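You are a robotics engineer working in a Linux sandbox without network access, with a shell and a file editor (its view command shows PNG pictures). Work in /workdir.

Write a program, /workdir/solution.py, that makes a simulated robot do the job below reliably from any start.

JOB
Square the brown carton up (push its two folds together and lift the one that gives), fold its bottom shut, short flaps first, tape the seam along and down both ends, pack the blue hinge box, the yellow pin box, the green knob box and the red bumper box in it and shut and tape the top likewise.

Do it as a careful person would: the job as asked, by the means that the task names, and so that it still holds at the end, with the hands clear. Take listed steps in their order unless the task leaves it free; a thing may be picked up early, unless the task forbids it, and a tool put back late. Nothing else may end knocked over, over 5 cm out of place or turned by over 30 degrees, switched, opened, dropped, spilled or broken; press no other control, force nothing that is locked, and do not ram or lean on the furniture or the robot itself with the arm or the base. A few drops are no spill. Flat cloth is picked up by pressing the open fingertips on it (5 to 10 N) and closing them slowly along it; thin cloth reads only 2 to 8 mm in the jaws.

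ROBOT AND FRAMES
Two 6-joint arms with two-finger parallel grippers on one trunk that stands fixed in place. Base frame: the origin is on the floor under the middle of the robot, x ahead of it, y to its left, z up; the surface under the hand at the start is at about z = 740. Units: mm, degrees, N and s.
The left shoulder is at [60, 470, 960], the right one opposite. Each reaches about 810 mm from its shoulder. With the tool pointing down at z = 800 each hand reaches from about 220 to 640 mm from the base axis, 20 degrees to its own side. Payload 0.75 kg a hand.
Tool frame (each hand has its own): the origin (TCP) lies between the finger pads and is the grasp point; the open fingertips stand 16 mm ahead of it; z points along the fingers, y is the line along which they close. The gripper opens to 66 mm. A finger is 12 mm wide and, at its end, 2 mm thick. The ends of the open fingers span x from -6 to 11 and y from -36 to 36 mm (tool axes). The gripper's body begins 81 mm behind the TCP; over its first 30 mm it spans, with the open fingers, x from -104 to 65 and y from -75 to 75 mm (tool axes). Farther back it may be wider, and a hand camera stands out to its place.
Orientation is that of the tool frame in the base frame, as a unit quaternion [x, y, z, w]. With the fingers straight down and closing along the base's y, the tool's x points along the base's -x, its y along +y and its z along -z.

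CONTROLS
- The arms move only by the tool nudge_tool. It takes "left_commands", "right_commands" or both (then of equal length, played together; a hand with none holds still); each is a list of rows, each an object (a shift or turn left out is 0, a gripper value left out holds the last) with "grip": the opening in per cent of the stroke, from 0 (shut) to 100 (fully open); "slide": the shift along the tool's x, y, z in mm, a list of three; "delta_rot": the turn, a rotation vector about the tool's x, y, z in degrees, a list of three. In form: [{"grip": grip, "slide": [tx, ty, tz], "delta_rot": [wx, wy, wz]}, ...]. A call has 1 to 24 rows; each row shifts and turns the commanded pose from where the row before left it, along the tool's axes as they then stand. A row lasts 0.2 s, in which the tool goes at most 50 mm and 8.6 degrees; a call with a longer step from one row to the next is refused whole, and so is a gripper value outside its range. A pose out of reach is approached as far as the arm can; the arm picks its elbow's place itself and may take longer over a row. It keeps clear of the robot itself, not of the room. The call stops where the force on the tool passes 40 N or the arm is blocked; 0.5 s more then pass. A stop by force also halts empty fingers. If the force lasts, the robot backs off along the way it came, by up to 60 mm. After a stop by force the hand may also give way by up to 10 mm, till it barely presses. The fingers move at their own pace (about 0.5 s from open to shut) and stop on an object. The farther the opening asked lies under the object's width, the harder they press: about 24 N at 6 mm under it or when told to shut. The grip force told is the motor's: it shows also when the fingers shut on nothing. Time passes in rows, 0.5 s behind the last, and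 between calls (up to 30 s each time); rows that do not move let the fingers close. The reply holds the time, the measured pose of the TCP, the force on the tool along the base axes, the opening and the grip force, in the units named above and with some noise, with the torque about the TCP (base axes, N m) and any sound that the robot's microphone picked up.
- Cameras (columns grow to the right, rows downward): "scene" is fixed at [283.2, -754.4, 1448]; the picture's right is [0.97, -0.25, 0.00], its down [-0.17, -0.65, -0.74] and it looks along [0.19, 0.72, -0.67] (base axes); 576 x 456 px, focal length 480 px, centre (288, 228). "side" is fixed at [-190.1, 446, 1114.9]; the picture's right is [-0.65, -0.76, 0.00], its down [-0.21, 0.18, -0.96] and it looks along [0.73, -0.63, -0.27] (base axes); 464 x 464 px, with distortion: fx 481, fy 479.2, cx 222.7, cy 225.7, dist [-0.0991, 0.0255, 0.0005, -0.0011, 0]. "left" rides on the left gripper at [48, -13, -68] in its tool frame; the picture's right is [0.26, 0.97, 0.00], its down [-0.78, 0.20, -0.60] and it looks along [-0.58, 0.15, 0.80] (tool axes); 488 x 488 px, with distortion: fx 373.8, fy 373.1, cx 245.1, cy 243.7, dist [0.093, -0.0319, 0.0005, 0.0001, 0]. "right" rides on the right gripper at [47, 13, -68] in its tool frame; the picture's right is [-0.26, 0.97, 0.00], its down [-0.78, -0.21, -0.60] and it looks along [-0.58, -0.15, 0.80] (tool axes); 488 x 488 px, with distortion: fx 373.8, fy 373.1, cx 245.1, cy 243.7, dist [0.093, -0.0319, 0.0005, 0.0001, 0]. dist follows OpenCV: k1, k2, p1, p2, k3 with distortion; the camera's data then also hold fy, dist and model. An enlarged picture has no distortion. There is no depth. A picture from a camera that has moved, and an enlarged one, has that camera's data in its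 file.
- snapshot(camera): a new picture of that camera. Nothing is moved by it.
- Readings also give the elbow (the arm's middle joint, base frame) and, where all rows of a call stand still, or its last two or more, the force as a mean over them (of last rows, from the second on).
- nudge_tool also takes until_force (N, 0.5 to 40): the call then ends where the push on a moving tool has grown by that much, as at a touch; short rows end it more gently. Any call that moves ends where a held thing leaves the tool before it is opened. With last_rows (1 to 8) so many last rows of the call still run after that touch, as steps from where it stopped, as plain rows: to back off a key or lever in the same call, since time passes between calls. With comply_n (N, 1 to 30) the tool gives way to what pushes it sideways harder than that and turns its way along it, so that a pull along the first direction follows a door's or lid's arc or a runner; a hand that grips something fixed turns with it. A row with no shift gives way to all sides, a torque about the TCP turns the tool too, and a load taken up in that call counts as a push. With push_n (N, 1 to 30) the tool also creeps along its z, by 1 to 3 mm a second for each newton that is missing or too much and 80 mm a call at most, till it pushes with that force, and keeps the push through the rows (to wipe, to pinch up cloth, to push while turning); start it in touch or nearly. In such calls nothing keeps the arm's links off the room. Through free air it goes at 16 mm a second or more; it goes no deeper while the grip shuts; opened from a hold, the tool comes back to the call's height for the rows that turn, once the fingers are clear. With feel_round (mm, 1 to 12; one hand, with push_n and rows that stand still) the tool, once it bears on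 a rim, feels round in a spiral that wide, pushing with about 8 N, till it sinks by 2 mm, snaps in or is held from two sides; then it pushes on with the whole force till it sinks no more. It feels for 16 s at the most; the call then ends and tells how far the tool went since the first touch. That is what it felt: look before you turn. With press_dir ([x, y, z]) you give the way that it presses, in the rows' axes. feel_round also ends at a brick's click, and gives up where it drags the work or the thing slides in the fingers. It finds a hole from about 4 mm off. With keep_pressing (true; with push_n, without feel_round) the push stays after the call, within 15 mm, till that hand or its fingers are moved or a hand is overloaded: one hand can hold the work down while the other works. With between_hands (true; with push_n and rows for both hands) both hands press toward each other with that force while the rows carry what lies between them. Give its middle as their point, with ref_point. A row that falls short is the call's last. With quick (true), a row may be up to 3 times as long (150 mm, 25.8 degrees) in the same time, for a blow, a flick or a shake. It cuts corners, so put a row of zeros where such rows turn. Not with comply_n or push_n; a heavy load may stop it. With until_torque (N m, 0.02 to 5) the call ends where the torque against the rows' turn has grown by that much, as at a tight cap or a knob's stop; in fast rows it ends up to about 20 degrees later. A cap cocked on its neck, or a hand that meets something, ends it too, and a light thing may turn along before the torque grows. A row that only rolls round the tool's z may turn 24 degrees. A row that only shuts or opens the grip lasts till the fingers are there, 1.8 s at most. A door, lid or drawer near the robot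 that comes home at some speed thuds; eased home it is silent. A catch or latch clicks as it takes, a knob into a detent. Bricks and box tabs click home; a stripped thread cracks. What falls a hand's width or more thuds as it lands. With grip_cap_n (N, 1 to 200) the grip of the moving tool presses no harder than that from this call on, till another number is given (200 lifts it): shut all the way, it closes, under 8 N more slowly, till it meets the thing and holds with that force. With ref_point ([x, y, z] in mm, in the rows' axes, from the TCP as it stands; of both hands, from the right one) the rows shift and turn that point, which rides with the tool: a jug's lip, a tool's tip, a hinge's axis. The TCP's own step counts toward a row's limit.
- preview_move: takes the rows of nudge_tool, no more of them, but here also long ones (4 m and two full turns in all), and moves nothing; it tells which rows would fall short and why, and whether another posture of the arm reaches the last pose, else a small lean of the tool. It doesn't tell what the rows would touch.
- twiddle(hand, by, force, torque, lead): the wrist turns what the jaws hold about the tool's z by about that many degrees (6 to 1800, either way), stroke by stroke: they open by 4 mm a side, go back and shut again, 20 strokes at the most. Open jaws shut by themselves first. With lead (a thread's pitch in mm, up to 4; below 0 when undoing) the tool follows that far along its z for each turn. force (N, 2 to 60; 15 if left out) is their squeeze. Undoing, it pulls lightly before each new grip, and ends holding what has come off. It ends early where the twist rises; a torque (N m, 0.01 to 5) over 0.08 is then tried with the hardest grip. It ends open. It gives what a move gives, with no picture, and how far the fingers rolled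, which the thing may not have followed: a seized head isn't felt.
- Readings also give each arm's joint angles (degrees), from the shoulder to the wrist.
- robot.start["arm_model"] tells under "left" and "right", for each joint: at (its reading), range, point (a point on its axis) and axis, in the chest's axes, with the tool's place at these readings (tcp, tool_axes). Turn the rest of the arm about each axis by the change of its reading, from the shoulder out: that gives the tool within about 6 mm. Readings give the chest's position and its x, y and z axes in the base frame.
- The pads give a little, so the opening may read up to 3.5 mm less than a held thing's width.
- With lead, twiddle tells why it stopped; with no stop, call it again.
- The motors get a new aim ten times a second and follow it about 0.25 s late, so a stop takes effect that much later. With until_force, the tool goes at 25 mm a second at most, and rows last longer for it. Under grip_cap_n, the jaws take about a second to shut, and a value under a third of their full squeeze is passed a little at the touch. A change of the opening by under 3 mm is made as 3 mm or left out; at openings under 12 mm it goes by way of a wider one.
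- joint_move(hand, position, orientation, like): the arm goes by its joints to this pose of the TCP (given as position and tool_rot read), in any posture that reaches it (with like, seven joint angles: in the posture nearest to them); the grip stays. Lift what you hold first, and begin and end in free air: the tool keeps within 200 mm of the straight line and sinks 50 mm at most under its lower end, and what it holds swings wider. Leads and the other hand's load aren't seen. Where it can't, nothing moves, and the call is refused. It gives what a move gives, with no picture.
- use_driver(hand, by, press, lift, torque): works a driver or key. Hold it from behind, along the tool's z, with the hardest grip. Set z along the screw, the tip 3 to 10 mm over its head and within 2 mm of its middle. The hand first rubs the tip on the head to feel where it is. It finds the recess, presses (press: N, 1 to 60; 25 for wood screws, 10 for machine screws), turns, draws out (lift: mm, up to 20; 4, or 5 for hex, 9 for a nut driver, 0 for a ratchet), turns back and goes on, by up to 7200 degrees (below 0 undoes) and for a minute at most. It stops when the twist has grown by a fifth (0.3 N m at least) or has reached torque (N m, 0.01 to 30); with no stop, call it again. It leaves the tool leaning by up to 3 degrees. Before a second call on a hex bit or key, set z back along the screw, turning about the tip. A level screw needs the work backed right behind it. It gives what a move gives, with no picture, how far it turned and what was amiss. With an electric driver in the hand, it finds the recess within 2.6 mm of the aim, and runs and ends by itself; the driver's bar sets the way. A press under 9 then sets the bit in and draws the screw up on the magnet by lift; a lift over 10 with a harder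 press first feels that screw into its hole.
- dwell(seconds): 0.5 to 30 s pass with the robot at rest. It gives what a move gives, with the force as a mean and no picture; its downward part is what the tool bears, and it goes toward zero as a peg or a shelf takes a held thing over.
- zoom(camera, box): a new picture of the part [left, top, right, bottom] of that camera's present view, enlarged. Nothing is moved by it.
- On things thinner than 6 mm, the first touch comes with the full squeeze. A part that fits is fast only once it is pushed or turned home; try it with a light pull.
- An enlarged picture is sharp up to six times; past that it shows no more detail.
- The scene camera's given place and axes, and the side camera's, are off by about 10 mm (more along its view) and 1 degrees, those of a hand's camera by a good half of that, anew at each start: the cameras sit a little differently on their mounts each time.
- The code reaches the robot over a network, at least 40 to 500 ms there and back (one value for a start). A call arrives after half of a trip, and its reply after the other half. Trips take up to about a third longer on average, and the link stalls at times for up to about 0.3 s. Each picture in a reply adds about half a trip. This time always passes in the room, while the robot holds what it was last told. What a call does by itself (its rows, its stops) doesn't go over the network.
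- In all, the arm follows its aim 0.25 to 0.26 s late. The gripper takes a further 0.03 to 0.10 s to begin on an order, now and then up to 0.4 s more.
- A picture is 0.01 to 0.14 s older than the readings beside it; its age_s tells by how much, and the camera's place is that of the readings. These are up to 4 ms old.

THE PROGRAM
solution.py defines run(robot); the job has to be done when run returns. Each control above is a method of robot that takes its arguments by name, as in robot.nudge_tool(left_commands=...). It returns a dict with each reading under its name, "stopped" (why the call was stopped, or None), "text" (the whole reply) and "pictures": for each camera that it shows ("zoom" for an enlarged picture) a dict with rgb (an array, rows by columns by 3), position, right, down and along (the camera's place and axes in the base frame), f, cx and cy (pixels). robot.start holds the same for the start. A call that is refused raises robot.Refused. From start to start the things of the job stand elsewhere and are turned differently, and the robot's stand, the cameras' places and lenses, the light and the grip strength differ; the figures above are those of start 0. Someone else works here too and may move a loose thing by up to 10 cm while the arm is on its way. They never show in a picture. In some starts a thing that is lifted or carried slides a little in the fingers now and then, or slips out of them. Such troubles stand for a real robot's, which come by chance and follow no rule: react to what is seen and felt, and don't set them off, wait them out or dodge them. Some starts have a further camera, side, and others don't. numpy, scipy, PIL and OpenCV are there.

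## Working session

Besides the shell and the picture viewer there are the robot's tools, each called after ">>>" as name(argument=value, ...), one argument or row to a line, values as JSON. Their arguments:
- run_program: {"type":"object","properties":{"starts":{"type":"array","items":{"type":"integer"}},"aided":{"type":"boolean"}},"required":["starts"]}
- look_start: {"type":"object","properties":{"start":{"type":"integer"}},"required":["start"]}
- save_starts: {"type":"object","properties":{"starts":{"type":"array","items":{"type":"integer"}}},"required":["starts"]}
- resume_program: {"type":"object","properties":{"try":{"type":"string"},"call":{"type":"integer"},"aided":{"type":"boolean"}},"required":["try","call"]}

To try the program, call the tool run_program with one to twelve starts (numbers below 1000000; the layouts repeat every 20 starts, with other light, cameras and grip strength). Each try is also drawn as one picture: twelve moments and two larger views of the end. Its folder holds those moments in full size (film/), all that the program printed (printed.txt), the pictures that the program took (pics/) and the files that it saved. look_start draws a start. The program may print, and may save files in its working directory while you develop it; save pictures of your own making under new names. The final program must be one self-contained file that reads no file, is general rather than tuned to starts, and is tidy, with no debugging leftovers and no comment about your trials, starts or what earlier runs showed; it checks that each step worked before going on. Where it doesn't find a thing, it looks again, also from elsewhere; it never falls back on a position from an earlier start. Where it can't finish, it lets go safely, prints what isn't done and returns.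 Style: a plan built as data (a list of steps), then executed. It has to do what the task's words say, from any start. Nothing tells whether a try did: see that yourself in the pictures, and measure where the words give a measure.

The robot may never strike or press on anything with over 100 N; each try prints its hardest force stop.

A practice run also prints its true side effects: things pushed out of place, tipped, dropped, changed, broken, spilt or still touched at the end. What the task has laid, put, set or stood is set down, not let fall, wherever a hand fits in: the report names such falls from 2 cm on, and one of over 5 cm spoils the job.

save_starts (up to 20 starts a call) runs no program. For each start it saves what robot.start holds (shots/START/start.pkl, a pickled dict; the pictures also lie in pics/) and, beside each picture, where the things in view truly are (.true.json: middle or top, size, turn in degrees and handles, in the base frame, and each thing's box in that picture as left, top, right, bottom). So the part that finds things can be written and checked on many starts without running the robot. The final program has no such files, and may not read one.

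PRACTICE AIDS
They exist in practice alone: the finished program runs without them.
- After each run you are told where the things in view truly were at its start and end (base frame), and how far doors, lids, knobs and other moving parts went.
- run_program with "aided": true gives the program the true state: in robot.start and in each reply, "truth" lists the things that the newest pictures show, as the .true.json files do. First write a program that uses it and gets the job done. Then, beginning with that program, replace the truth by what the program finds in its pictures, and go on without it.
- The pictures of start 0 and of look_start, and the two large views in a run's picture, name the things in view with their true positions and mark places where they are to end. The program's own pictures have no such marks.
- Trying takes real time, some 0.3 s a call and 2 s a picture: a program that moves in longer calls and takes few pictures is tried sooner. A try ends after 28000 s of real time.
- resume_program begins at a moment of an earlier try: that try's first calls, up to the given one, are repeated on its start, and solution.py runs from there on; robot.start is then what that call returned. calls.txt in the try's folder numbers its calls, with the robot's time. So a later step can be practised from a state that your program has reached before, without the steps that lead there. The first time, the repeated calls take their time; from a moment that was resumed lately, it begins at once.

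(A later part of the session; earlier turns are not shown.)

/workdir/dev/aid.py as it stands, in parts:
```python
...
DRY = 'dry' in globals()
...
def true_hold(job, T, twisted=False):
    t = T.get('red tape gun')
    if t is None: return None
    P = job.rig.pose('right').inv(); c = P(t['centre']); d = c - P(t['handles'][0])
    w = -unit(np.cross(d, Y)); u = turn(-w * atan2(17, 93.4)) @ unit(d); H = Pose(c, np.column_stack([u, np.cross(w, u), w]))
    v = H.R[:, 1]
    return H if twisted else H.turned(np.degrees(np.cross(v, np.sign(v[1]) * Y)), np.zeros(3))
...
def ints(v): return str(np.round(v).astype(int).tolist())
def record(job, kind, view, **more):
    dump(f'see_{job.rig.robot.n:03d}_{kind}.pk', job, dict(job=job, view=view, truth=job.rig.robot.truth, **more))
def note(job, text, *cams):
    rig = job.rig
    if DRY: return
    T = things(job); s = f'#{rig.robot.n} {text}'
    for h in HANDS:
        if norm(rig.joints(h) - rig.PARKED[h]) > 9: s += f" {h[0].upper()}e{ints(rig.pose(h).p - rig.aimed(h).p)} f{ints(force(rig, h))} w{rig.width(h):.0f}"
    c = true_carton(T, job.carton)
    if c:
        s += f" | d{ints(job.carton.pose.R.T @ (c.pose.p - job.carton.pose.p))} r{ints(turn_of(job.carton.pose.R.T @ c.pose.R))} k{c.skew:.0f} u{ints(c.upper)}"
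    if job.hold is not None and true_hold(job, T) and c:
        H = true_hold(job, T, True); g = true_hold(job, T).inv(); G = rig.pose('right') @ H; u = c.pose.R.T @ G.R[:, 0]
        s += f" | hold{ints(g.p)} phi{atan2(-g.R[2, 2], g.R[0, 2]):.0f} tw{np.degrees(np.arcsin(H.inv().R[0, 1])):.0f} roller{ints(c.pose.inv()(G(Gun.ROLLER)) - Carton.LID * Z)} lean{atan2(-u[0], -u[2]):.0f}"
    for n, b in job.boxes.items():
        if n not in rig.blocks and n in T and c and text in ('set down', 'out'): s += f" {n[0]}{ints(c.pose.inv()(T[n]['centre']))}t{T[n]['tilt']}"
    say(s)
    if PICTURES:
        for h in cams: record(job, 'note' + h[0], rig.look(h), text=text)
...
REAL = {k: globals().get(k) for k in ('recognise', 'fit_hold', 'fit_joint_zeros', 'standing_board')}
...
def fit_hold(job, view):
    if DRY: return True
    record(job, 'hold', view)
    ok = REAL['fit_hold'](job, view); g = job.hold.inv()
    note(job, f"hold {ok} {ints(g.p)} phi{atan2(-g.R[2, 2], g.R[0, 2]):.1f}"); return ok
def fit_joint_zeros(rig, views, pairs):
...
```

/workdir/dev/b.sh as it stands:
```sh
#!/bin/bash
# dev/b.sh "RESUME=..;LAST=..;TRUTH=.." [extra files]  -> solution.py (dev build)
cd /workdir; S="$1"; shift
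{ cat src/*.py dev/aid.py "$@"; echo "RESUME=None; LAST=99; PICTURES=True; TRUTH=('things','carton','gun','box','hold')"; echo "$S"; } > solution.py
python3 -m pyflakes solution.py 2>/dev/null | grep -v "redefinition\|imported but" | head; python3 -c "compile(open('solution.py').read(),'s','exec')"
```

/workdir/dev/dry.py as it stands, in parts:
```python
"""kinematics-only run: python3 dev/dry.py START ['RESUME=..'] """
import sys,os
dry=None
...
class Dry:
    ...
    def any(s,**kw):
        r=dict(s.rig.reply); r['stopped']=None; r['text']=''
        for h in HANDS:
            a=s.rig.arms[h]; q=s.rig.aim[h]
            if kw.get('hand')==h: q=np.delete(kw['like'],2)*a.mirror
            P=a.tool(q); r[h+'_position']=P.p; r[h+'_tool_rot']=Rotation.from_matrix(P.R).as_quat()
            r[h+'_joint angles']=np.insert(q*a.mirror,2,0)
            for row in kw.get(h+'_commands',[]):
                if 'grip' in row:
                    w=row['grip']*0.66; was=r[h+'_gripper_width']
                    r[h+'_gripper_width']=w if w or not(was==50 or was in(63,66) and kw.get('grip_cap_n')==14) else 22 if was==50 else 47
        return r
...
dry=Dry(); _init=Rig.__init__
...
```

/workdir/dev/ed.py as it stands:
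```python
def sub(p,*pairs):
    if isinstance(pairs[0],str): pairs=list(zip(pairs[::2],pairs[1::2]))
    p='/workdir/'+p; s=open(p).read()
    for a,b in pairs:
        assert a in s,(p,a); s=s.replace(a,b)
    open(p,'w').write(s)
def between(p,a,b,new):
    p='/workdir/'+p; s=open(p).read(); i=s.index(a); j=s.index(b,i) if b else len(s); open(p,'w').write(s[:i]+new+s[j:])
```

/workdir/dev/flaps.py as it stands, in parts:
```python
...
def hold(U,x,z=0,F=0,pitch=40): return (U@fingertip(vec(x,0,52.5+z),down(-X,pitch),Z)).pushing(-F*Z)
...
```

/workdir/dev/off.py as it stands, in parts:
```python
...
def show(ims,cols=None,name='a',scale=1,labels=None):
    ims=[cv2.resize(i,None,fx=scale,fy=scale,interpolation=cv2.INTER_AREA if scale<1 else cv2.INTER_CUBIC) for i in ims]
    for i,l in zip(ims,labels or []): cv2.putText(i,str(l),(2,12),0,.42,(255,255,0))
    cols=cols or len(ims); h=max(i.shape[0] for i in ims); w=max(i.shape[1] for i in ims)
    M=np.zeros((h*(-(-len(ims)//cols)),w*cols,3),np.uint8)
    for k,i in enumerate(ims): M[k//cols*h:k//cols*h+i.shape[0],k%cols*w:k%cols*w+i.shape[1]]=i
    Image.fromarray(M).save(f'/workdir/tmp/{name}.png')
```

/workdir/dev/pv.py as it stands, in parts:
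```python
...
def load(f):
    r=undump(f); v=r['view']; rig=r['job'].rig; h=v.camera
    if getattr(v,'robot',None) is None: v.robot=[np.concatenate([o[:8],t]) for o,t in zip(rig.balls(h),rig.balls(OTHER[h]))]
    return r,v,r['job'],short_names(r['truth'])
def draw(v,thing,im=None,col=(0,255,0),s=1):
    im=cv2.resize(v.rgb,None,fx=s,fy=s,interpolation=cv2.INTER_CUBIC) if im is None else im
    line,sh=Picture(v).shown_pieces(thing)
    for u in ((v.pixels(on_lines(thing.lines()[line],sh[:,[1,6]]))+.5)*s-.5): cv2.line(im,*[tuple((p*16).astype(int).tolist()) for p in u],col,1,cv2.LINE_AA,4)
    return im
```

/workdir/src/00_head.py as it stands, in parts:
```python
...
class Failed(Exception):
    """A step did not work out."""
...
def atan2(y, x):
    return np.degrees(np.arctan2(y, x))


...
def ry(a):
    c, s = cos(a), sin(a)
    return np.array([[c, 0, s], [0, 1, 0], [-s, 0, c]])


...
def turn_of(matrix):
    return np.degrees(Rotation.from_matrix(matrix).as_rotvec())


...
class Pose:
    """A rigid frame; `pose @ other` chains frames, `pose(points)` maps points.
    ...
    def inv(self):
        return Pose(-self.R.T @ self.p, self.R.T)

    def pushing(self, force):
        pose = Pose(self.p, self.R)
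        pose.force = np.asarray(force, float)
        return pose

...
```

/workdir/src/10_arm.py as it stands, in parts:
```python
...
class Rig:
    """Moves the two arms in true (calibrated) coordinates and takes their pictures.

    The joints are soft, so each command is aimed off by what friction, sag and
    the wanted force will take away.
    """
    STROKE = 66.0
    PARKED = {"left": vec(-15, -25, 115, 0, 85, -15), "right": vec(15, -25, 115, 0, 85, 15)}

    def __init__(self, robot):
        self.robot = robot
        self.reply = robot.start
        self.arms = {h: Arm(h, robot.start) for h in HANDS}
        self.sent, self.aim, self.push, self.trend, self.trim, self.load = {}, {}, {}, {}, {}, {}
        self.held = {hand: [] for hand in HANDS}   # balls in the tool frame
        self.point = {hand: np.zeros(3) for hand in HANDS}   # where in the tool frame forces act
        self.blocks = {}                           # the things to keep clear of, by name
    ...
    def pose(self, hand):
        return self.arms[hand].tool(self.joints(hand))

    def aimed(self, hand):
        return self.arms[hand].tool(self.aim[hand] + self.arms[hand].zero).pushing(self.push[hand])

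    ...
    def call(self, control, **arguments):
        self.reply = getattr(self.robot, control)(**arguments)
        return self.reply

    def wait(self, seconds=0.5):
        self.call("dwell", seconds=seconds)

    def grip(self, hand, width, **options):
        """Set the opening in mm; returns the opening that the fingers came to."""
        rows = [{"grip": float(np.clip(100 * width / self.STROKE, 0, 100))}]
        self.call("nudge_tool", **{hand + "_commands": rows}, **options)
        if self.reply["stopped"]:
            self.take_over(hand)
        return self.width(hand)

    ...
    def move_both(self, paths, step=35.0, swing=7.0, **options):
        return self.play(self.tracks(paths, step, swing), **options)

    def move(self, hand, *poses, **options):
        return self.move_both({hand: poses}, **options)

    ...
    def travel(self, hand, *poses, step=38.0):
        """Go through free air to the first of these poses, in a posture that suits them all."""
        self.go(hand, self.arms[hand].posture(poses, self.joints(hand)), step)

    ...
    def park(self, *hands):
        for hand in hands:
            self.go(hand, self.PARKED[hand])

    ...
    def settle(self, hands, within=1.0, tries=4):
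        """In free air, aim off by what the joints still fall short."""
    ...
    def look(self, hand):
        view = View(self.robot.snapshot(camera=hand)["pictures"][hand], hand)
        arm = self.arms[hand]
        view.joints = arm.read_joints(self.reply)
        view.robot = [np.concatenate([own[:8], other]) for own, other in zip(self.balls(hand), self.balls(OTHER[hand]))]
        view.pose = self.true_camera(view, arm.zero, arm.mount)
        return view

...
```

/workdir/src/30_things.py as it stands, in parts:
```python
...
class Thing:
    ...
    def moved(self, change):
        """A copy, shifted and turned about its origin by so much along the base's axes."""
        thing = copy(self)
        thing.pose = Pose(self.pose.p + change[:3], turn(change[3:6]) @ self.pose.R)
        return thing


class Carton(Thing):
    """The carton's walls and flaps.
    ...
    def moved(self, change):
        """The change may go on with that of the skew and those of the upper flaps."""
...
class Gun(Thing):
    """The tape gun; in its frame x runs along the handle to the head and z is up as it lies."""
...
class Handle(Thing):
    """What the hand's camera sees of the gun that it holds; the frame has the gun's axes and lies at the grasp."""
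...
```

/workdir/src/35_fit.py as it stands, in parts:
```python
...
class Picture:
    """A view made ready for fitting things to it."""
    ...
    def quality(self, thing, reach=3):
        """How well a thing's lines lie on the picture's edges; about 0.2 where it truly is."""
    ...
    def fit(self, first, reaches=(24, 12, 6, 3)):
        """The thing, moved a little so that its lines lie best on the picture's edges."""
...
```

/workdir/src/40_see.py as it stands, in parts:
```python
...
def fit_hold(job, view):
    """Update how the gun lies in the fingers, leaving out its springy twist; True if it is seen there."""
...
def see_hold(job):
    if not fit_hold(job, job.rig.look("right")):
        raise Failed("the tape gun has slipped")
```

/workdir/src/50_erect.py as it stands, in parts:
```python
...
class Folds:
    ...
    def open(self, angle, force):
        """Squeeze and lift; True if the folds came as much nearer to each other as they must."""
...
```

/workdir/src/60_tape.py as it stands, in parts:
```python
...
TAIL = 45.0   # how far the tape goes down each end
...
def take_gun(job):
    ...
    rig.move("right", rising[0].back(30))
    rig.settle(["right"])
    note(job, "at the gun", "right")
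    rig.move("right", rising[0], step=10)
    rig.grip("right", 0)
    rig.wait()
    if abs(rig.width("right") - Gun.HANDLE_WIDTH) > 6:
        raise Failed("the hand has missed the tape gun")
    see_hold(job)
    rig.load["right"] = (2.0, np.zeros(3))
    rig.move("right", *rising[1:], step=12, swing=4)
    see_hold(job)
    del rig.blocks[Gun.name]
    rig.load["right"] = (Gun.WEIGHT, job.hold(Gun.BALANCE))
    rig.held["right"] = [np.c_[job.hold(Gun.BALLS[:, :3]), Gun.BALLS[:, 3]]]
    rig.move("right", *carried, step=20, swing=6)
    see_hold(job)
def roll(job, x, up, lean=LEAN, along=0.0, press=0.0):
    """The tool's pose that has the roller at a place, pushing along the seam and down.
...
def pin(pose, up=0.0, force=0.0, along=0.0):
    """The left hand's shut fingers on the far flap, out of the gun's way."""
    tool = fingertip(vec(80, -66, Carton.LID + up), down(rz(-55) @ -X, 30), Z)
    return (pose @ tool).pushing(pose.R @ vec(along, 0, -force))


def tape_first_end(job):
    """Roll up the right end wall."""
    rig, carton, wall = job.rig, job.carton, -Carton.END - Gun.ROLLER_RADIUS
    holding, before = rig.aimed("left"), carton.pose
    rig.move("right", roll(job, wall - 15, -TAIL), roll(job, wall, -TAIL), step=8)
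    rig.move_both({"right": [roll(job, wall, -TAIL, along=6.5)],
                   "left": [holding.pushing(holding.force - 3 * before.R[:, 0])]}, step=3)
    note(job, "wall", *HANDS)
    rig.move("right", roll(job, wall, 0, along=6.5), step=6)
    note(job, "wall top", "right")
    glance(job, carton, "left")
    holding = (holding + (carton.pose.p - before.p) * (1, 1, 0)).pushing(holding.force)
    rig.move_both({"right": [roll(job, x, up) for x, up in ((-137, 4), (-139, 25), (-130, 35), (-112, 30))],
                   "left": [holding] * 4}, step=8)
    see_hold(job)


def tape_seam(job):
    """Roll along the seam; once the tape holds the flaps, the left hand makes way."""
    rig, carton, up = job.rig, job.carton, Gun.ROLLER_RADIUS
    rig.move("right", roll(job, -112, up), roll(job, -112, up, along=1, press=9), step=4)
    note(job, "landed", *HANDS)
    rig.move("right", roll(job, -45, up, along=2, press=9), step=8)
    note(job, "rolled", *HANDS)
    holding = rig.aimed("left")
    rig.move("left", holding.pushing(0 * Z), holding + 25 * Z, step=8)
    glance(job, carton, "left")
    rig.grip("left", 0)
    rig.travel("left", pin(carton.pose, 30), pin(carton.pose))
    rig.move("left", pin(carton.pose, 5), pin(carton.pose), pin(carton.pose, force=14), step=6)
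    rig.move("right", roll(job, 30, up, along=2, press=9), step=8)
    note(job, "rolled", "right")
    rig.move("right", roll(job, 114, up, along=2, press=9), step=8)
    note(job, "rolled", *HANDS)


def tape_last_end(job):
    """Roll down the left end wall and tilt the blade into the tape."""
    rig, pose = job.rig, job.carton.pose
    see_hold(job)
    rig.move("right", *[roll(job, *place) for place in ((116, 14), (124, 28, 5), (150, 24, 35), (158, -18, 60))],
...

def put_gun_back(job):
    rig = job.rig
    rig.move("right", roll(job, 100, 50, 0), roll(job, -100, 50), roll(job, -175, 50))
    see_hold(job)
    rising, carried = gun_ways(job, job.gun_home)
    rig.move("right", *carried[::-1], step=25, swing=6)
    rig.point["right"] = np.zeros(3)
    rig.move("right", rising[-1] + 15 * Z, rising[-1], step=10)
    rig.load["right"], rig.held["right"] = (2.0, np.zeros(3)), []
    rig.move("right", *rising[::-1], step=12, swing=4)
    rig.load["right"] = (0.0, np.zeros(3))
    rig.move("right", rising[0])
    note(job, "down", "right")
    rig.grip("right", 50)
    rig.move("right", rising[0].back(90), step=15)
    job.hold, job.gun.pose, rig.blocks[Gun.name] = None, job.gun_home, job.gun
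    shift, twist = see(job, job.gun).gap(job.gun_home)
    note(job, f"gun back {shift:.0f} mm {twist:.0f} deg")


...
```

>>> resume_program(
  try="079_start5",
  call=233,
  aided=true,
)

```text
start 5: the program ran to its end; ended at 529 s after 42 calls; force stops 0; side effects: spares gun is still touched; picture: runs/080_start5/film.png
truly, at the start (base frame, mm): brown carton middle [431.0, -179.0, 742.0], turned -107.0 degrees; blue hinge box middle [412.0, 192.0, 769.0], turned -97.0 degrees; brown carton inside top [388.0, -166.0, 828.0], turned -107.0 degrees; yellow pin box middle [397.0, 78.0, 764.0], turned -97.0 degrees; green knob box middle [502.0, 181.0, 769.0], turned -97.0 degrees; red bumper box middle [487.0, 66.0, 761.0], turned -97.0 degrees; brown carton left bottom flap middle [356.0, -119.0, 749.0], turned to 0.0 degrees (shut 90.0, open 0.0); brown carton front bottom flap middle [341.0, -151.0, 742.0], turned to 0.0 degrees (shut 90.0, open 0.0); spares board middle [450.0, 132.0, 744.0], turned -97.0 degrees; brown carton left wall middle [441.0, -146.0, 749.0], turned to 2.0 degrees (shut 90.0, open 0.0); brown carton back bottom flap middle [291.0, -314.0, 752.0], turned to 0.0 degrees (shut 90.0, open 0.0); brown carton back wall middle [381.0, -342.0, 752.0], turned to 178.0 degrees (shut 90.0, open 0.0); brown carton left top flap middle [527.0, -173.0, 749.0], turned to 0.0 degrees (shut 90.0, open 0.0); brown carton right bottom flap middle [284.0, -348.0, 745.0], turned to -0.0 degrees (shut 90.0, open 0.0); brown carton front top flap middle [521.0, -207.0, 742.0], turned to 0.0 degrees (shut 90.0, open 0.0); brown carton right wall middle [370.0, -375.0, 745.0], turned to 2.0 degrees (shut 90.0, open 0.0)
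truly, at the end (base frame, mm): brown carton middle [313.0, -170.0, 876.0], turned -24.0 degrees; blue hinge box middle [412.0, 192.0, 769.0], turned -97.0 degrees; brown carton inside top [348.0, -91.0, 921.0], turned -24.0 degrees; yellow pin box middle [397.0, 78.0, 764.0], turned -97.0 degrees; green knob box middle [502.0, 181.0, 769.0], turned -97.0 degrees; red bumper box middle [487.0, 66.0, 761.0], turned -97.0 degrees; red tape gun middle [550.0, -261.0, 1102.0], turned -161.0 degrees; brown carton right bottom flap middle [419.0, -123.0, 923.0], turned to 89.7 degrees (shut 90.0, open 0.0); brown carton right wall middle [458.0, -139.0, 876.0], turned to 90.8 degrees (shut 90.0, open 0.0); brown carton front bottom flap middle [330.0, -131.0, 927.0], turned to 89.9 degrees (shut 90.0, open 0.0); brown carton back bottom flap middle [363.0, -50.0, 927.0], turned to 89.4 degrees (shut 90.0, open 0.0); carton leaflet middle [728.0, -196.0, 873.0], turned -86.0 degrees; brown carton right top flap middle [459.0, -139.0, 786.0], turned to -0.1 degrees (shut 90.0, open 0.0); brown carton back wall middle [381.0, -10.0, 876.0], turned to 89.2 degrees (shut 90.0, open 0.0); brown carton left bottom flap middle [275.0, -58.0, 923.0], turned to 89.7 degrees (shut 90.0, open 0.0); brown carton front top flap middle [316.0, -164.0, 782.0], turned to 9.0 degrees (shut 90.0, open 0.0)
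truly, parts that move: brown carton left bottom flap turns from 90 (shut) to 0 (open) degrees: 0 at the start, 0 to 90 on the way, 89.7 at the end; brown carton front bottom flap turns from 90 (shut) to 0 (open) degrees: 0 at the start, 0 to 90.3 on the way, 89.9 at the end; brown carton left wall turns from 90 (shut) to 0 (open) degrees: 2 at the start, 2 to 90.8 on the way, 90.8 at the end; brown carton back bottom flap turns from 90 (shut) to 0 (open) degrees: 0 at the start, 0 to 90.3 on the way, 89.4 at the end; brown carton back wall turns from 90 (shut) to 0 (open) degrees: 178 at the start, 89.2 to 178 on the way, 89.2 at the end; brown carton left top flap turns from 90 (shut) to 0 (open) degrees: 0 at the start, 0 to 0.6 on the way, 0.6 at the end; brown carton right bottom flap turns from 90 (shut) to 0 (open) degrees: -0 at the start, -0 to 90 on the way, 89.7 at the end; brown carton front top flap turns from 90 (shut) to 0 (open) degrees: 0 at the start, 0 to 22 on the way, 9 at the end
FAILED 13 put the tape gun back at #275: the tape gun has slipped
```

```bash
cd /workdir; cat $(ls -d runs/*/|tail -1)notes.txt
```

```text
== 10 tape the bottom's first end
   #235 heard rip
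#235 wall Le[0,0,1] f[-1,4,-17] w66 Re[2,-1,2] f[-3,5,4] w23 | d[20,-3,0] r[0,0,1] k2 u[90,90,90,90] | hold[-40,-12,8] phi46 tw-7 roller[-137,-3,-31] lean-18
   #238 heard rip
#238 wall top Le[0,0,1] f[-1,3,-18] w66 Re[-5,13,2] f[2,2,-2] w22 | d[20,-3,0] r[0,0,1] k2 u[90,90,90,90] | hold[-42,-12,7] phi46 tw-0 roller[-96,-5,29] lean-28
#240 saw carton True q0.29 at[273,-194,876] 131 moved[-116,-1] 1 err[-105,-19,0] -0.4 k2/2 u[90,90,90,88]/[90,90,90,90]
   #241 heard snap
#242 hold True [-43,-15,-1] phi45.2 Le[22,10,-2] f[-4,0,-15] w66 Re[4,-3,3] f[4,2,-2] w22 | d[-13,-77,3] r[-3,3,21] k2 u[90,90,90,90] | hold[-43,-13,7] phi46 tw-1 roller[-79,97,27] lean-14
-- 11.ck call 243 49s [339,-153,880] yaw152 k2 u[90,90,90,90]
== 11 tape the bottom's seam
#244 landed Le[14,8,-4] f[-3,-1,-16] w66 Re[1,-4,-5] f[9,4,-8] w22 | d[-7,-69,-2] r[-3,0,22] k2 u[90,90,90,90] | hold[-42,-15,7] phi47 tw-0 roller[-94,111,7] lean-7
#247 rolled Le[14,8,-4] f[-1,-4,-16] w66 Re[2,-4,-5] f[-5,0,2] w22 | d[-7,-69,-2] r[-3,0,22] k2 u[90,90,90,90] | hold[-41,-15,8] phi55 tw-0 roller[-20,105,11] lean-11
#251 saw carton True q0.26 at[319,-158,876] 153 moved[46,35] 23 err[-6,-6,-8] -0.4 k-0/2 u[87,81,90,91]/[90,88,90,81]
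#255 rolled Le[-2,-2,2] f[-8,19,-13] w0 Re[1,-2,-15] f[-5,-4,10] w22 | d[5,-71,0] r[0,0,2] k-1 u[90,90,90,89] | hold[-41,-16,8] phi61 tw-1 roller[10,118,1] lean-7
#257 rolled Le[-2,-2,2] f[-7,18,-14] w0 Re[0,0,-12] f[-4,-6,8] w22 | d[5,-71,0] r[0,0,2] k-1 u[90,90,90,89] | hold[-41,-16,9] phi62 tw-1 roller[95,117,3] lean-7
-- 12.ck call 260 69s [346,-92,876] yaw155 k-1 u[90,90,90,89]
== 12 tape the bottom's last end
#261 hold True [-34,-15,-8] phi47.3 Le[-2,-2,2] f[-7,19,-14] w0 Re[-1,0,-12] f[-6,-7,10] w22 | d[5,-72,0] r[0,0,2] k-1 u[90,90,90,89] | hold[-41,-16,9] phi62 tw-1 roller[95,117,3] lean-7
#264 hold True [-30,-15,-13] phi50.4 Le[-1,-1,2] f[-9,24,-11] w0 Re[3,5,-1] f[0,0,0] w22 | d[5,-72,0] r[0,0,2] k-1 u[90,90,90,89] | hold[-42,-16,9] phi67 tw-1 roller[148,108,-7] lean64
#265 wall Le[-1,-1,1] f[-3,2,-20] w0 Re[-2,5,1] f[7,0,-2] w25 | d[5,-74,0] r[0,0,3] k-1 u[90,90,90,89] | hold[-39,-18,8] phi76 tw13 roller[138,114,-15] lean58
#267 wall end Le[-1,-1,1] f[1,-6,-20] w0 Re[12,0,-1] f[2,2,-1] w25 | d[5,-74,0] r[0,0,3] k-1 u[90,90,90,89] | hold[-39,-18,9] phi79 tw12 roller[125,128,-36] lean60
#269 cut Le[-1,-1,1] f[1,-6,-20] w0 Re[8,2,0] f[5,9,-5] w24 | d[5,-74,0] r[0,0,3] k-1 u[90,90,90,89] | hold[-37,-17,9] phi82 tw10 roller[134,132,-30] lean32
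-- 13.ck call 273 54s [347,-90,876] yaw156 k-1 u[90,90,90,89]
== 13 put the tape gun back
#275 hold False [-30,-15,-13] phi50.4 Re[2,-5,4] f[0,0,2] w23 | d[5,-73,0] r[0,0,3] k-1 u[90,90,90,89] | hold[-38,-15,11] phi64 tw2 roller[-174,101,51] lean-14
FAILED 13 put the tape gun back at #275: the tape gun has slipped
#275 failed Re[2,-5,4] f[0,0,2] w23 | d[5,-73,0] r[0,0,3] k-1 u[90,90,90,89] | hold[-38,-15,11] phi64 tw2 roller[-174,101,51] lean-14
```

```bash
cd /workdir; ls runs/080_start5; cat > tmp/h4.py <<'EOF'
exec(open('/workdir/dev/pv.py').read())
ims=[];L=[]
for f in sys.argv[2:]:
  for g in sorted(glob.glob(f'/workdir/runs/{sys.argv[1]}*/see_{f}*.pk')):
    r,v,job,T=load(g); ims.append(v.rgb.copy()); L.append(g.split('see_')[1][:-3]+' '+str(r.get('text','')))
show(ims,cols=min(4,len(ims)),labels=L,scale=float(os.environ.get('S',1)))
EOF
cp tmp/h4.py dev/pics.py; S=0.8 python3 dev/pics.py 080 235 236 238 239 240 251
```

```text
11.ck
12.ck
13.ck
calls.txt
film
film.png
notes.txt
pics
printed.txt
see_236_notel.pk
see_237_noter.pk
see_239_noter.pk
see_240_carton.pk
see_242_hold.pk
see_245_notel.pk
see_246_noter.pk
see_248_notel.pk
see_249_noter.pk
see_251_carton.pk
see_256_noter.pk
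see_258_notel.pk
see_259_noter.pk
see_261_hold.pk
see_264_hold.pk
see_266_noter.pk
see_268_noter.pk
see_275_hold.pk
solution.py
```

```bash
cd /workdir; S=0.9 python3 dev/pics.py 080 236 237 239 240 251 261 264 275
```

```text
(no output)
```

View /workdir/tmp/a.png

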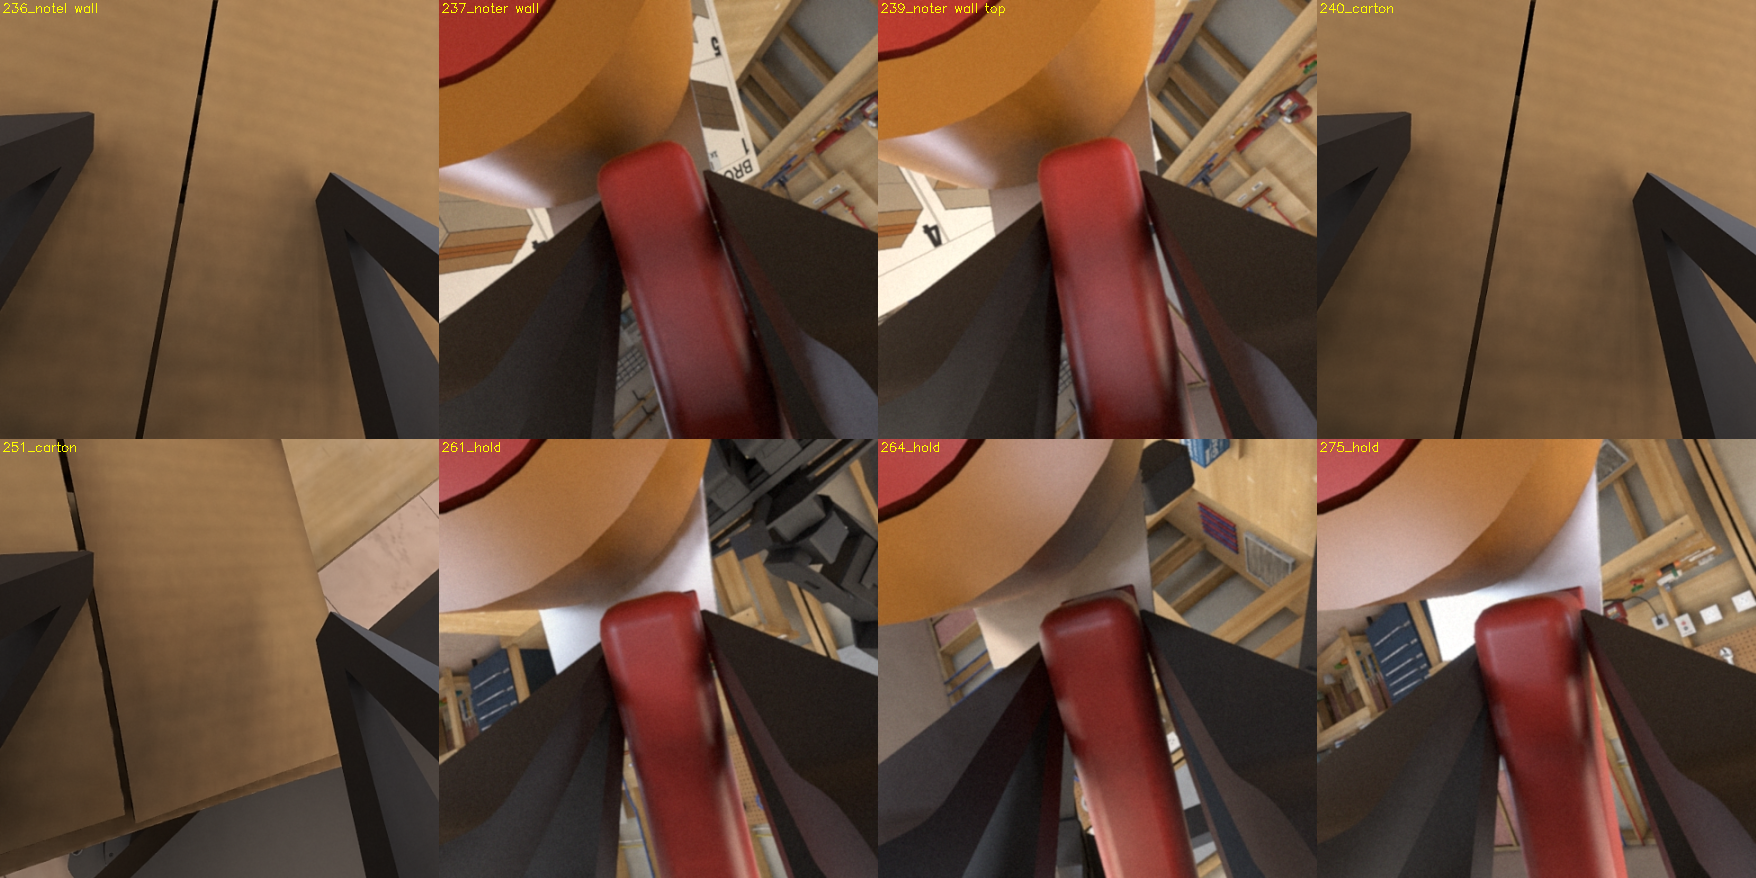

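```bash
cd /workdir; python3 - <<'EOF'
exec(open('/workdir/dev/ed.py').read())
between('src/40_see.py','def fit_hold(',None,'''def fit_hold(job, view):
    """Update how the gun lies in the fingers; returns that with the gun's springy twist, or None if it is not seen."""
    tool = Pose(R=Gun.GRASP.R)
    view.pose, view.robot = tool @ job.rig.arms["right"].camera, (np.zeros((0, 3)), np.zeros(0))
    picture, was = Picture(view), Handle(tool @ job.hold @ Pose(Gun.GRASP.p))
    random, best = np.random.default_rng(0), was
    for width in (0.3, 0.6, 1, 1, 1.4):
        starts = [was.moved(width * random.normal(size=6) * (7, 0, 3, 0, 9, 0) + (0, 0, 0, 0, 0, twist))
                  for twist in np.linspace(-13, 13, 15)]
        best = max([best] + [picture.fit(start, (24, 10, 4)) for start in starts], key=picture.quality)
        best = picture.fit(best, (6, 3))
        if picture.quality(best) > 0.21:
            break
    if picture.quality(best) < Handle.plain:
        return None
    job.hold = tool.inv() @ Pose(best.pose.p * (1, 0, 1), ry(turn_of(best.pose.R)[1])) @ Pose(-Gun.GRASP.p)
    return tool.inv() @ best.pose @ Pose(-Gun.GRASP.p)


def see_roller(job):
    """Look at the gun in the hand; returns where its roller is, from the middle of the carton's shut end."""
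    gun = fit_hold(job, job.rig.look("right"))
    if gun is None:
        raise Failed("the tape gun has slipped")
    return (job.carton.pose.inv() @ job.rig.pose("right") @ gun)(Gun.ROLLER) - Carton.LID * Z
''')
EOF
cat > tmp/h3.py <<'EOF'
exec(open('/workdir/dev/pv.py').read())
ims=[]
Q=Picture.quality
def q2(s,t,reach=3):
    global LASTQ; LASTQ=(Q(s,t,reach),t); return LASTQ[0]
Picture.quality=q2
for f in sorted(glob.glob('/workdir/runs/080_start5/see_*_hold.pk')+glob.glob('/workdir/runs/080_start5/see_*_noter.pk')):
    r,v,job,T=load(f); t=time.time()
    job.hold=Gun.GRASP.inv()
    H=REAL['fit_hold'](job,v); g=job.hold.inv(); TH=true_hold(job,T,True); tg=true_hold(job,T).inv()
    print(f[-13:-3],g.p,'%.1f/%.0f'%(atan2(-g.R[2,2],g.R[0,2]),atan2(-tg.R[2,2],tg.R[0,2])),'q%.2f'%LASTQ[0],turn_of(LASTQ[1].pose.R),'tw%.0f'%np.degrees(np.arcsin(TH.inv().R[0, 1])),'roller err',H and TH.R.T@(H(Gun.ROLLER)-TH(Gun.ROLLER)),'%.1fs'%(time.time()-t))
    ims.append(draw(v,LASTQ[1]))
show(ims,cols=4,scale=.8)
EOF
python3 tmp/h3.py
```

```text
_237_noter [-42.2 -15.   -1.1] 44.9/46 q0.22 [0.  0.1 7.9] tw-7 roller err [2.4 5.1 5.5] 0.5s
_239_noter [-43.2 -15.   -1. ] 45.2/46 q0.22 [-0.2 -0.2  0.7] tw-0 roller err [0.9 3.1 5.5] 0.5s
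e_242_hold [-43.3 -15.   -0.9] 45.2/46 q0.22 [-0.2 -0.2  0.7] tw-1 roller err [0.4 1.3 6.6] 0.5s
_246_noter [-43.4 -15.   -0.5] 45.9/47 q0.21 [-0.3 -0.9 -0. ] tw-0 roller err [ 1.2 -0.5  5.9] 1.0s
_249_noter [-42.  -15.    0.3] 54.9/55 q0.22 [-0.6 -9.9  0.5] tw-1 roller err [0.6 0.3 7.8] 0.5s
_256_noter [-41.3 -15.    1. ] 60.5/61 q0.22 [ -0.4 -15.5   0.4] tw-1 roller err [ 0.7 -0.8  6.4] 1.8s
_259_noter [-41.1 -15.    1.1] 61.6/62 q0.21 [ -0.2 -16.6   0.5] tw-1 roller err [ 0.2 -0.9  7.1] 2.3s
e_261_hold [-41.1 -15.    1. ] 61.7/62 q0.21 [ -0.1 -16.7   0.5] tw-1 roller err [ 0.2 -0.9  7.4] 1.3s
e_264_hold [-37.7 -15.   -3.9] 60.8/67 q0.18 [  0.1 -15.8   0.2] tw-1 roller err [-5.1 -2.1 -7.3] 2.3s
_266_noter [-33.3 -15.   -3.9] 61.8/76 q0.17 [  0.5 -16.8 -12.1] tw13 roller err [ -9.   -4.1 -26.8] 2.3s
_268_noter [-42. -15.  -0.] 45.0/79 q0.14 [  0.3 -14.  -10.8] tw12 roller err None 2.2s
e_275_hold [-42.  -15.    4.1] 65.6/64 q0.17 [  0.5 -20.6   0. ] tw2 roller err [ 5.6  9.4 10.7] 2.3s
```

```bash
cd /workdir; python3 - <<'EOF'
exec(open('/workdir/dev/ed.py').read())
sub('src/10_arm.py','''        self.reply = getattr(self.robot, control)(**arguments)
''','''        self.reply = getattr(self.robot, control)(**arguments)
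        self.sounds += str(self.reply.get("heard", ""))
''','''    def wait(self,''','''    def heard(self):
        """The sounds since this was last asked."""
        sounds, self.sounds = self.sounds, ""
        return sounds

    def wait(self,''','''    STROKE = 66.0
''','''    STROKE = 66.0
    sounds = ""
''')
between('src/60_tape.py','def tape_first_end(','def put_gun_back(','''def tape_first_end(job):
    """Roll up the right end wall."""
    rig, carton, wall = job.rig, job.carton, -Carton.END - Gun.ROLLER_RADIUS
    holding = rig.aimed("left")
    rig.move("right", roll(job, wall - 15, -TAIL), step=8)
    rig.settle(["right"], 1.5)
    rig.move_both({"right": [roll(job, wall, -TAIL), roll(job, wall, -TAIL, along=6.5)],
                   "left": [holding.pushing(-24 * Z), holding.pushing(-24 * Z - 3 * carton.pose.R[:, 0])]}, step=3)
    x, _, up = see_roller(job)
    rig.move("right", roll(job, wall, -TAIL - up - 2, along=6.5), step=6)
    note(job, "wall top", "right")
    carton.pose = carton.pose @ Pose((x - wall) * X)   # it slides a little under the push
    rig.move_both({"right": [roll(job, x, up) for x, up in ((-137, 4), (-139, 25), (-130, 35), (-114, 30))],
                   "left": [holding] * 4}, step=8)
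    if "rip" not in rig.heard():
        raise Failed("the tape does not take on the first end")


def tape_seam(job):
    """Roll along the seam; once the tape holds the flaps, the left hand makes way."""
    rig, pose, up = job.rig, job.carton.pose, Gun.ROLLER_RADIUS
    rig.settle(["right"], 1.5)
    see_roller(job)
    rig.move("right", roll(job, -114, 25), roll(job, -114, up), roll(job, -114, up, along=1, press=9), step=4)
    see_roller(job)
    rig.move("right", roll(job, -50, up, along=2, press=9), step=8)
    see_roller(job)
    holding = rig.aimed("left")
    rig.move("left", holding.pushing(0 * Z), holding + 25 * Z, step=8)
    note(job, "left off", "left")
    rig.grip("left", 0)
    rig.travel("left", pin(pose, 30), pin(pose))
    rig.move("left", pin(pose, 5), pin(pose), pin(pose, force=14), step=6)
    for x in (30, 114):
        rig.move("right", roll(job, x, up, along=2, press=9), step=8)
        see_roller(job)
    note(job, "rolled", "left")
    if "rip" not in rig.heard():
        raise Failed("the tape does not take on the seam")


def tape_last_end(job):
    """Roll down the left end wall and tilt the blade into the tape."""
    rig, carton, pose = job.rig, job.carton, job.carton.pose
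    rig.move("right", *[roll(job, *place) for place in ((116, 14), (124, 28, 5), (150, 24, 35), (158, -16, 60))],
             step=10, swing=5)
    see_roller(job)
    aim = -16
    rig.move_both({"right": [roll(job, 130, aim, 60), roll(job, 130, aim, 60, -6)],
                   "left": [pin(pose, force=18), pin(pose, force=22, along=3)]}, step=4)
    for _ in range(3):
        x, _, up = see_roller(job)
        if up < 4 - TAIL:
            break
        aim -= up + TAIL
        rig.move("right", roll(job, 130, aim, 60, -6), step=6)
    if "rip" not in rig.heard():
        raise Failed("the tape does not take on the last end")
    carton.pose = pose @ Pose((x - Carton.END - Gun.ROLLER_RADIUS) * X)
    for x, lean in ((138, 32), (138, 24), (134, 20)):
        rig.move("right", roll(job, x, -TAIL, lean, -4), step=6, swing=3)
        note(job, "cut", "right")
        if "snap" in rig.heard():
            break
    else:
        raise Failed("the blade does not cut the tape")
    rig.move_both({"right": [roll(job, 146, -TAIL, 30), roll(job, 180, 8 - TAIL, 25), roll(job, 180, 40, 10)],
                   "left": [pin(pose, force=12)] * 3}, step=15)
    rig.move("left", pin(pose), pin(pose, 40), step=10)
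    rig.park("left")


''')
sub('src/60_tape.py','see_hold(job)','see_roller(job)')
sub('dev/aid.py','''    if DRY: return True
    record(job, 'hold', view)
    ok = REAL['fit_hold'](job, view); g = job.hold.inv()
    note(job, f"hold {ok} {ints(g.p)} phi{atan2(-g.R[2, 2], g.R[0, 2]):.1f}"); return ok''','''    if DRY: return job.hold
    record(job, 'hold', view)
    H = REAL['fit_hold'](job, view); g = job.hold.inv()
    note(job, f"hold{ints(g.p)} phi{atan2(-g.R[2, 2], g.R[0, 2]):.0f} " + (f"tw{np.degrees(np.arcsin(H.inv().R[0, 1])):.0f} roller{ints((job.carton.pose.inv() @ job.rig.pose('right') @ H)(Gun.ROLLER) - Carton.LID * Z)}" if H else 'LOST')); return H''',
'''        s += f" | hold{ints(g.p)} phi{atan2(-g.R[2, 2], g.R[0, 2]):.0f} tw{np.degrees(np.arcsin(H.inv().R[0, 1])):.0f} roller''','''        s += f" | roller''')
sub('dev/dry.py',"r['text']=''","r['text']=''; r['heard']='rip snap'")
EOF
dev/b.sh "RESUME='079_start5/10';LAST=15"
```

```text
(no output)
```

>>> resume_program(
  try="079_start5",
  call=233,
  aided=true,
)

```text
start 5: the program ran to its end; ended at 454 s after 7 calls; force stops 0; side effects: spares carton back bottom is still touched; spares carton front bottom is still touched; spares gun is still touched; picture: runs/081_start5/film.png
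truly, at the start (base frame, mm): brown carton middle [431.0, -179.0, 742.0], turned -107.0 degrees; blue hinge box middle [412.0, 192.0, 769.0], turned -97.0 degrees; brown carton inside top [388.0, -166.0, 828.0], turned -107.0 degrees; yellow pin box middle [397.0, 78.0, 764.0], turned -97.0 degrees; green knob box middle [502.0, 181.0, 769.0], turned -97.0 degrees; red bumper box middle [487.0, 66.0, 761.0], turned -97.0 degrees; brown carton left bottom flap middle [356.0, -119.0, 749.0], turned to 0.0 degrees (shut 90.0, open 0.0); brown carton front bottom flap middle [341.0, -151.0, 742.0], turned to 0.0 degrees (shut 90.0, open 0.0); spares board middle [450.0, 132.0, 744.0], turned -97.0 degrees; brown carton left wall middle [441.0, -146.0, 749.0], turned to 2.0 degrees (shut 90.0, open 0.0); brown carton back bottom flap middle [291.0, -314.0, 752.0], turned to 0.0 degrees (shut 90.0, open 0.0); brown carton back wall middle [381.0, -342.0, 752.0], turned to 178.0 degrees (shut 90.0, open 0.0); brown carton left top flap middle [527.0, -173.0, 749.0], turned to 0.0 degrees (shut 90.0, open 0.0); brown carton right bottom flap middle [284.0, -348.0, 745.0], turned to -0.0 degrees (shut 90.0, open 0.0); brown carton front top flap middle [521.0, -207.0, 742.0], turned to 0.0 degrees (shut 90.0, open 0.0); brown carton right wall middle [370.0, -375.0, 745.0], turned to 2.0 degrees (shut 90.0, open 0.0)
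truly, at the end (base frame, mm): brown carton middle [320.0, -246.0, 876.0], turned -50.0 degrees; blue hinge box middle [412.0, 192.0, 769.0], turned -97.0 degrees; brown carton inside top [387.0, -190.0, 921.0], turned -50.0 degrees; yellow pin box middle [397.0, 78.0, 764.0], turned -97.0 degrees; green knob box middle [502.0, 181.0, 769.0], turned -97.0 degrees; red bumper box middle [487.0, 66.0, 761.0], turned -97.0 degrees; brown carton left bottom flap middle [337.0, -133.0, 923.0], turned to 90.0 degrees (shut 90.0, open 0.0); brown carton front bottom flap middle [353.0, -218.0, 927.0], turned to 90.3 degrees (shut 90.0, open 0.0); red tape gun middle [530.0, -353.0, 1015.0], turned 152.0 degrees; brown carton back bottom flap middle [424.0, -166.0, 927.0], turned to 90.3 degrees (shut 90.0, open 0.0); brown carton left wall middle [310.0, -99.0, 876.0], turned to 88.0 degrees (shut 90.0, open 0.0); brown carton back wall middle [457.0, -138.0, 876.0], turned to 92.0 degrees (shut 90.0, open 0.0); brown carton right bottom flap middle [440.0, -251.0, 923.0], turned to 90.0 degrees (shut 90.0, open 0.0); brown carton left top flap middle [310.0, -99.0, 786.0], turned to 0.0 degrees (shut 90.0, open 0.0); brown carton front top flap middle [322.0, -244.0, 783.0], turned to 2.9 degrees (shut 90.0, open 0.0); brown carton right wall middle [467.0, -285.0, 876.0], turned to 88.0 degrees (shut 90.0, open 0.0)
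truly, parts that move: brown carton left bottom flap turns from 90 (shut) to 0 (open) degrees: 0 at the start, 0 to 90 on the way, 90 at the end; brown carton front bottom flap turns from 90 (shut) to 0 (open) degrees: 0 at the start, 0 to 90.3 on the way, 90.3 at the end; brown carton left wall turns from 90 (shut) to 0 (open) degrees: 2 at the start, 2 to 88 on the way, 88 at the end; brown carton back bottom flap turns from 90 (shut) to 0 (open) degrees: 0 at the start, 0 to 90.3 on the way, 90.3 at the end; brown carton back wall turns from 90 (shut) to 0 (open) degrees: 178 at the start, 92 to 178 on the way, 92 at the end; brown carton left top flap turns from 90 (shut) to 0 (open) degrees: 0 at the start, 0 to 0 on the way, 0 at the end; brown carton right bottom flap turns from 90 (shut) to 0 (open) degrees: -0 at the start, -0 to 90 on the way, 90 at the end; brown carton front top flap turns from 90 (shut) to 0 (open) degrees: 0 at the start, 0 to 3.4 on the way, 2.9 at the end
FAILED 10 tape the bottom's first end at #240: the tape gun has slipped
```

```bash
cd /workdir; cat $(ls -d runs/*/|tail -1)notes.txt
```

```text
== 10 tape the bottom's first end
   #239 heard rip
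#240 hold[-42,-15,0] phi45 LOST Le[0,0,1] f[1,-1,-26] w66 Re[3,-4,2] f[-10,5,8] w26 | d[0,-1,0] r[0,0,0] k2 u[90,90,90,90] | roller[-138,1,-42] lean-12
FAILED 10 tape the bottom's first end at #240: the tape gun has slipped
#240 failed Le[0,0,1] f[1,-1,-26] w66 Re[3,-4,2] f[-10,5,8] w26 | d[0,-1,0] r[0,0,0] k2 u[90,90,90,90] | roller[-138,1,-42] lean-12
```

```bash
cd /workdir; cat > tmp/h3.py <<'EOF'
exec(open('/workdir/dev/pv.py').read())
ims=[]
Q=Picture.quality
def q2(s,t,reach=3):
    global LASTQ; LASTQ=(Q(s,t,reach),t); return LASTQ[0]
Picture.quality=q2
exec(os.environ.get('X',''))
for f in [g for a in sys.argv[1:] for g in sorted(glob.glob(f'/workdir/runs/{a}*.pk'))]:
    r,v,job,T=load(f); t=time.time()
    H=REAL['fit_hold'](job,v); g=job.hold.inv(); TH=true_hold(job,T,True); tg=true_hold(job,T).inv()
    print(f[-13:-3],LASTQ[1].pose.p,'%.1f/%.0f'%(atan2(-g.R[2,2],g.R[0,2]),atan2(-tg.R[2,2],tg.R[0,2])),'q%.2f'%LASTQ[0],turn_of(LASTQ[1].pose.R),'tw%.0f'%np.degrees(np.arcsin(TH.inv().R[0, 1])),'roller err',H and TH.R.T@(H(Gun.ROLLER)-TH(Gun.ROLLER)),'%.1fs'%(time.time()-t))
    ims.append(draw(v,LASTQ[1]))
show(ims,cols=min(4,len(ims)),scale=float(os.environ.get('S',1)))
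EOF
python3 tmp/h3.py '081*/see_240' '080*/see_266' '080*/see_237'; X='Handle.spread=lambda s:vec(4,2,3,2,2,2)' python3 tmp/h3.py '081*/see_240' '080*/see_266' '080*/see_237'
```

```text
e_240_hold [-1.2  0.2 -1.5] 45.0/48 q0.10 [  0.3 -14.6  14.1] tw-13 roller err None 2.2s
_266_noter [-16.7   1.3  12.2] 51.7/76 q0.16 [ -0.7  -6.7 -14.1] tw13 roller err [-20.4 -10.9 -41.1] 2.1s
_237_noter [ 0.2 -1.4  1.1] 44.9/46 q0.22 [0.  0.1 7.9] tw-7 roller err [2.4 5.1 5.5] 0.4s
e_240_hold [ 1.3 -0.2  1.5] 50.3/48 q0.20 [-11.1  -5.3  12.7] tw-13 roller err [ 2.4  5.  20.7] 2.1s
_266_noter [-9.6 -0.2  4.2] 63.0/76 q0.19 [  6.9 -18.  -10.1] tw13 roller err [ -7.7  -0.4 -26.4] 1.9s
_237_noter [ 0.3 -1.4  1.1] 44.9/46 q0.22 [-0.1  0.1  8. ] tw-7 roller err [2.5 5.3 5.4] 0.4s
```

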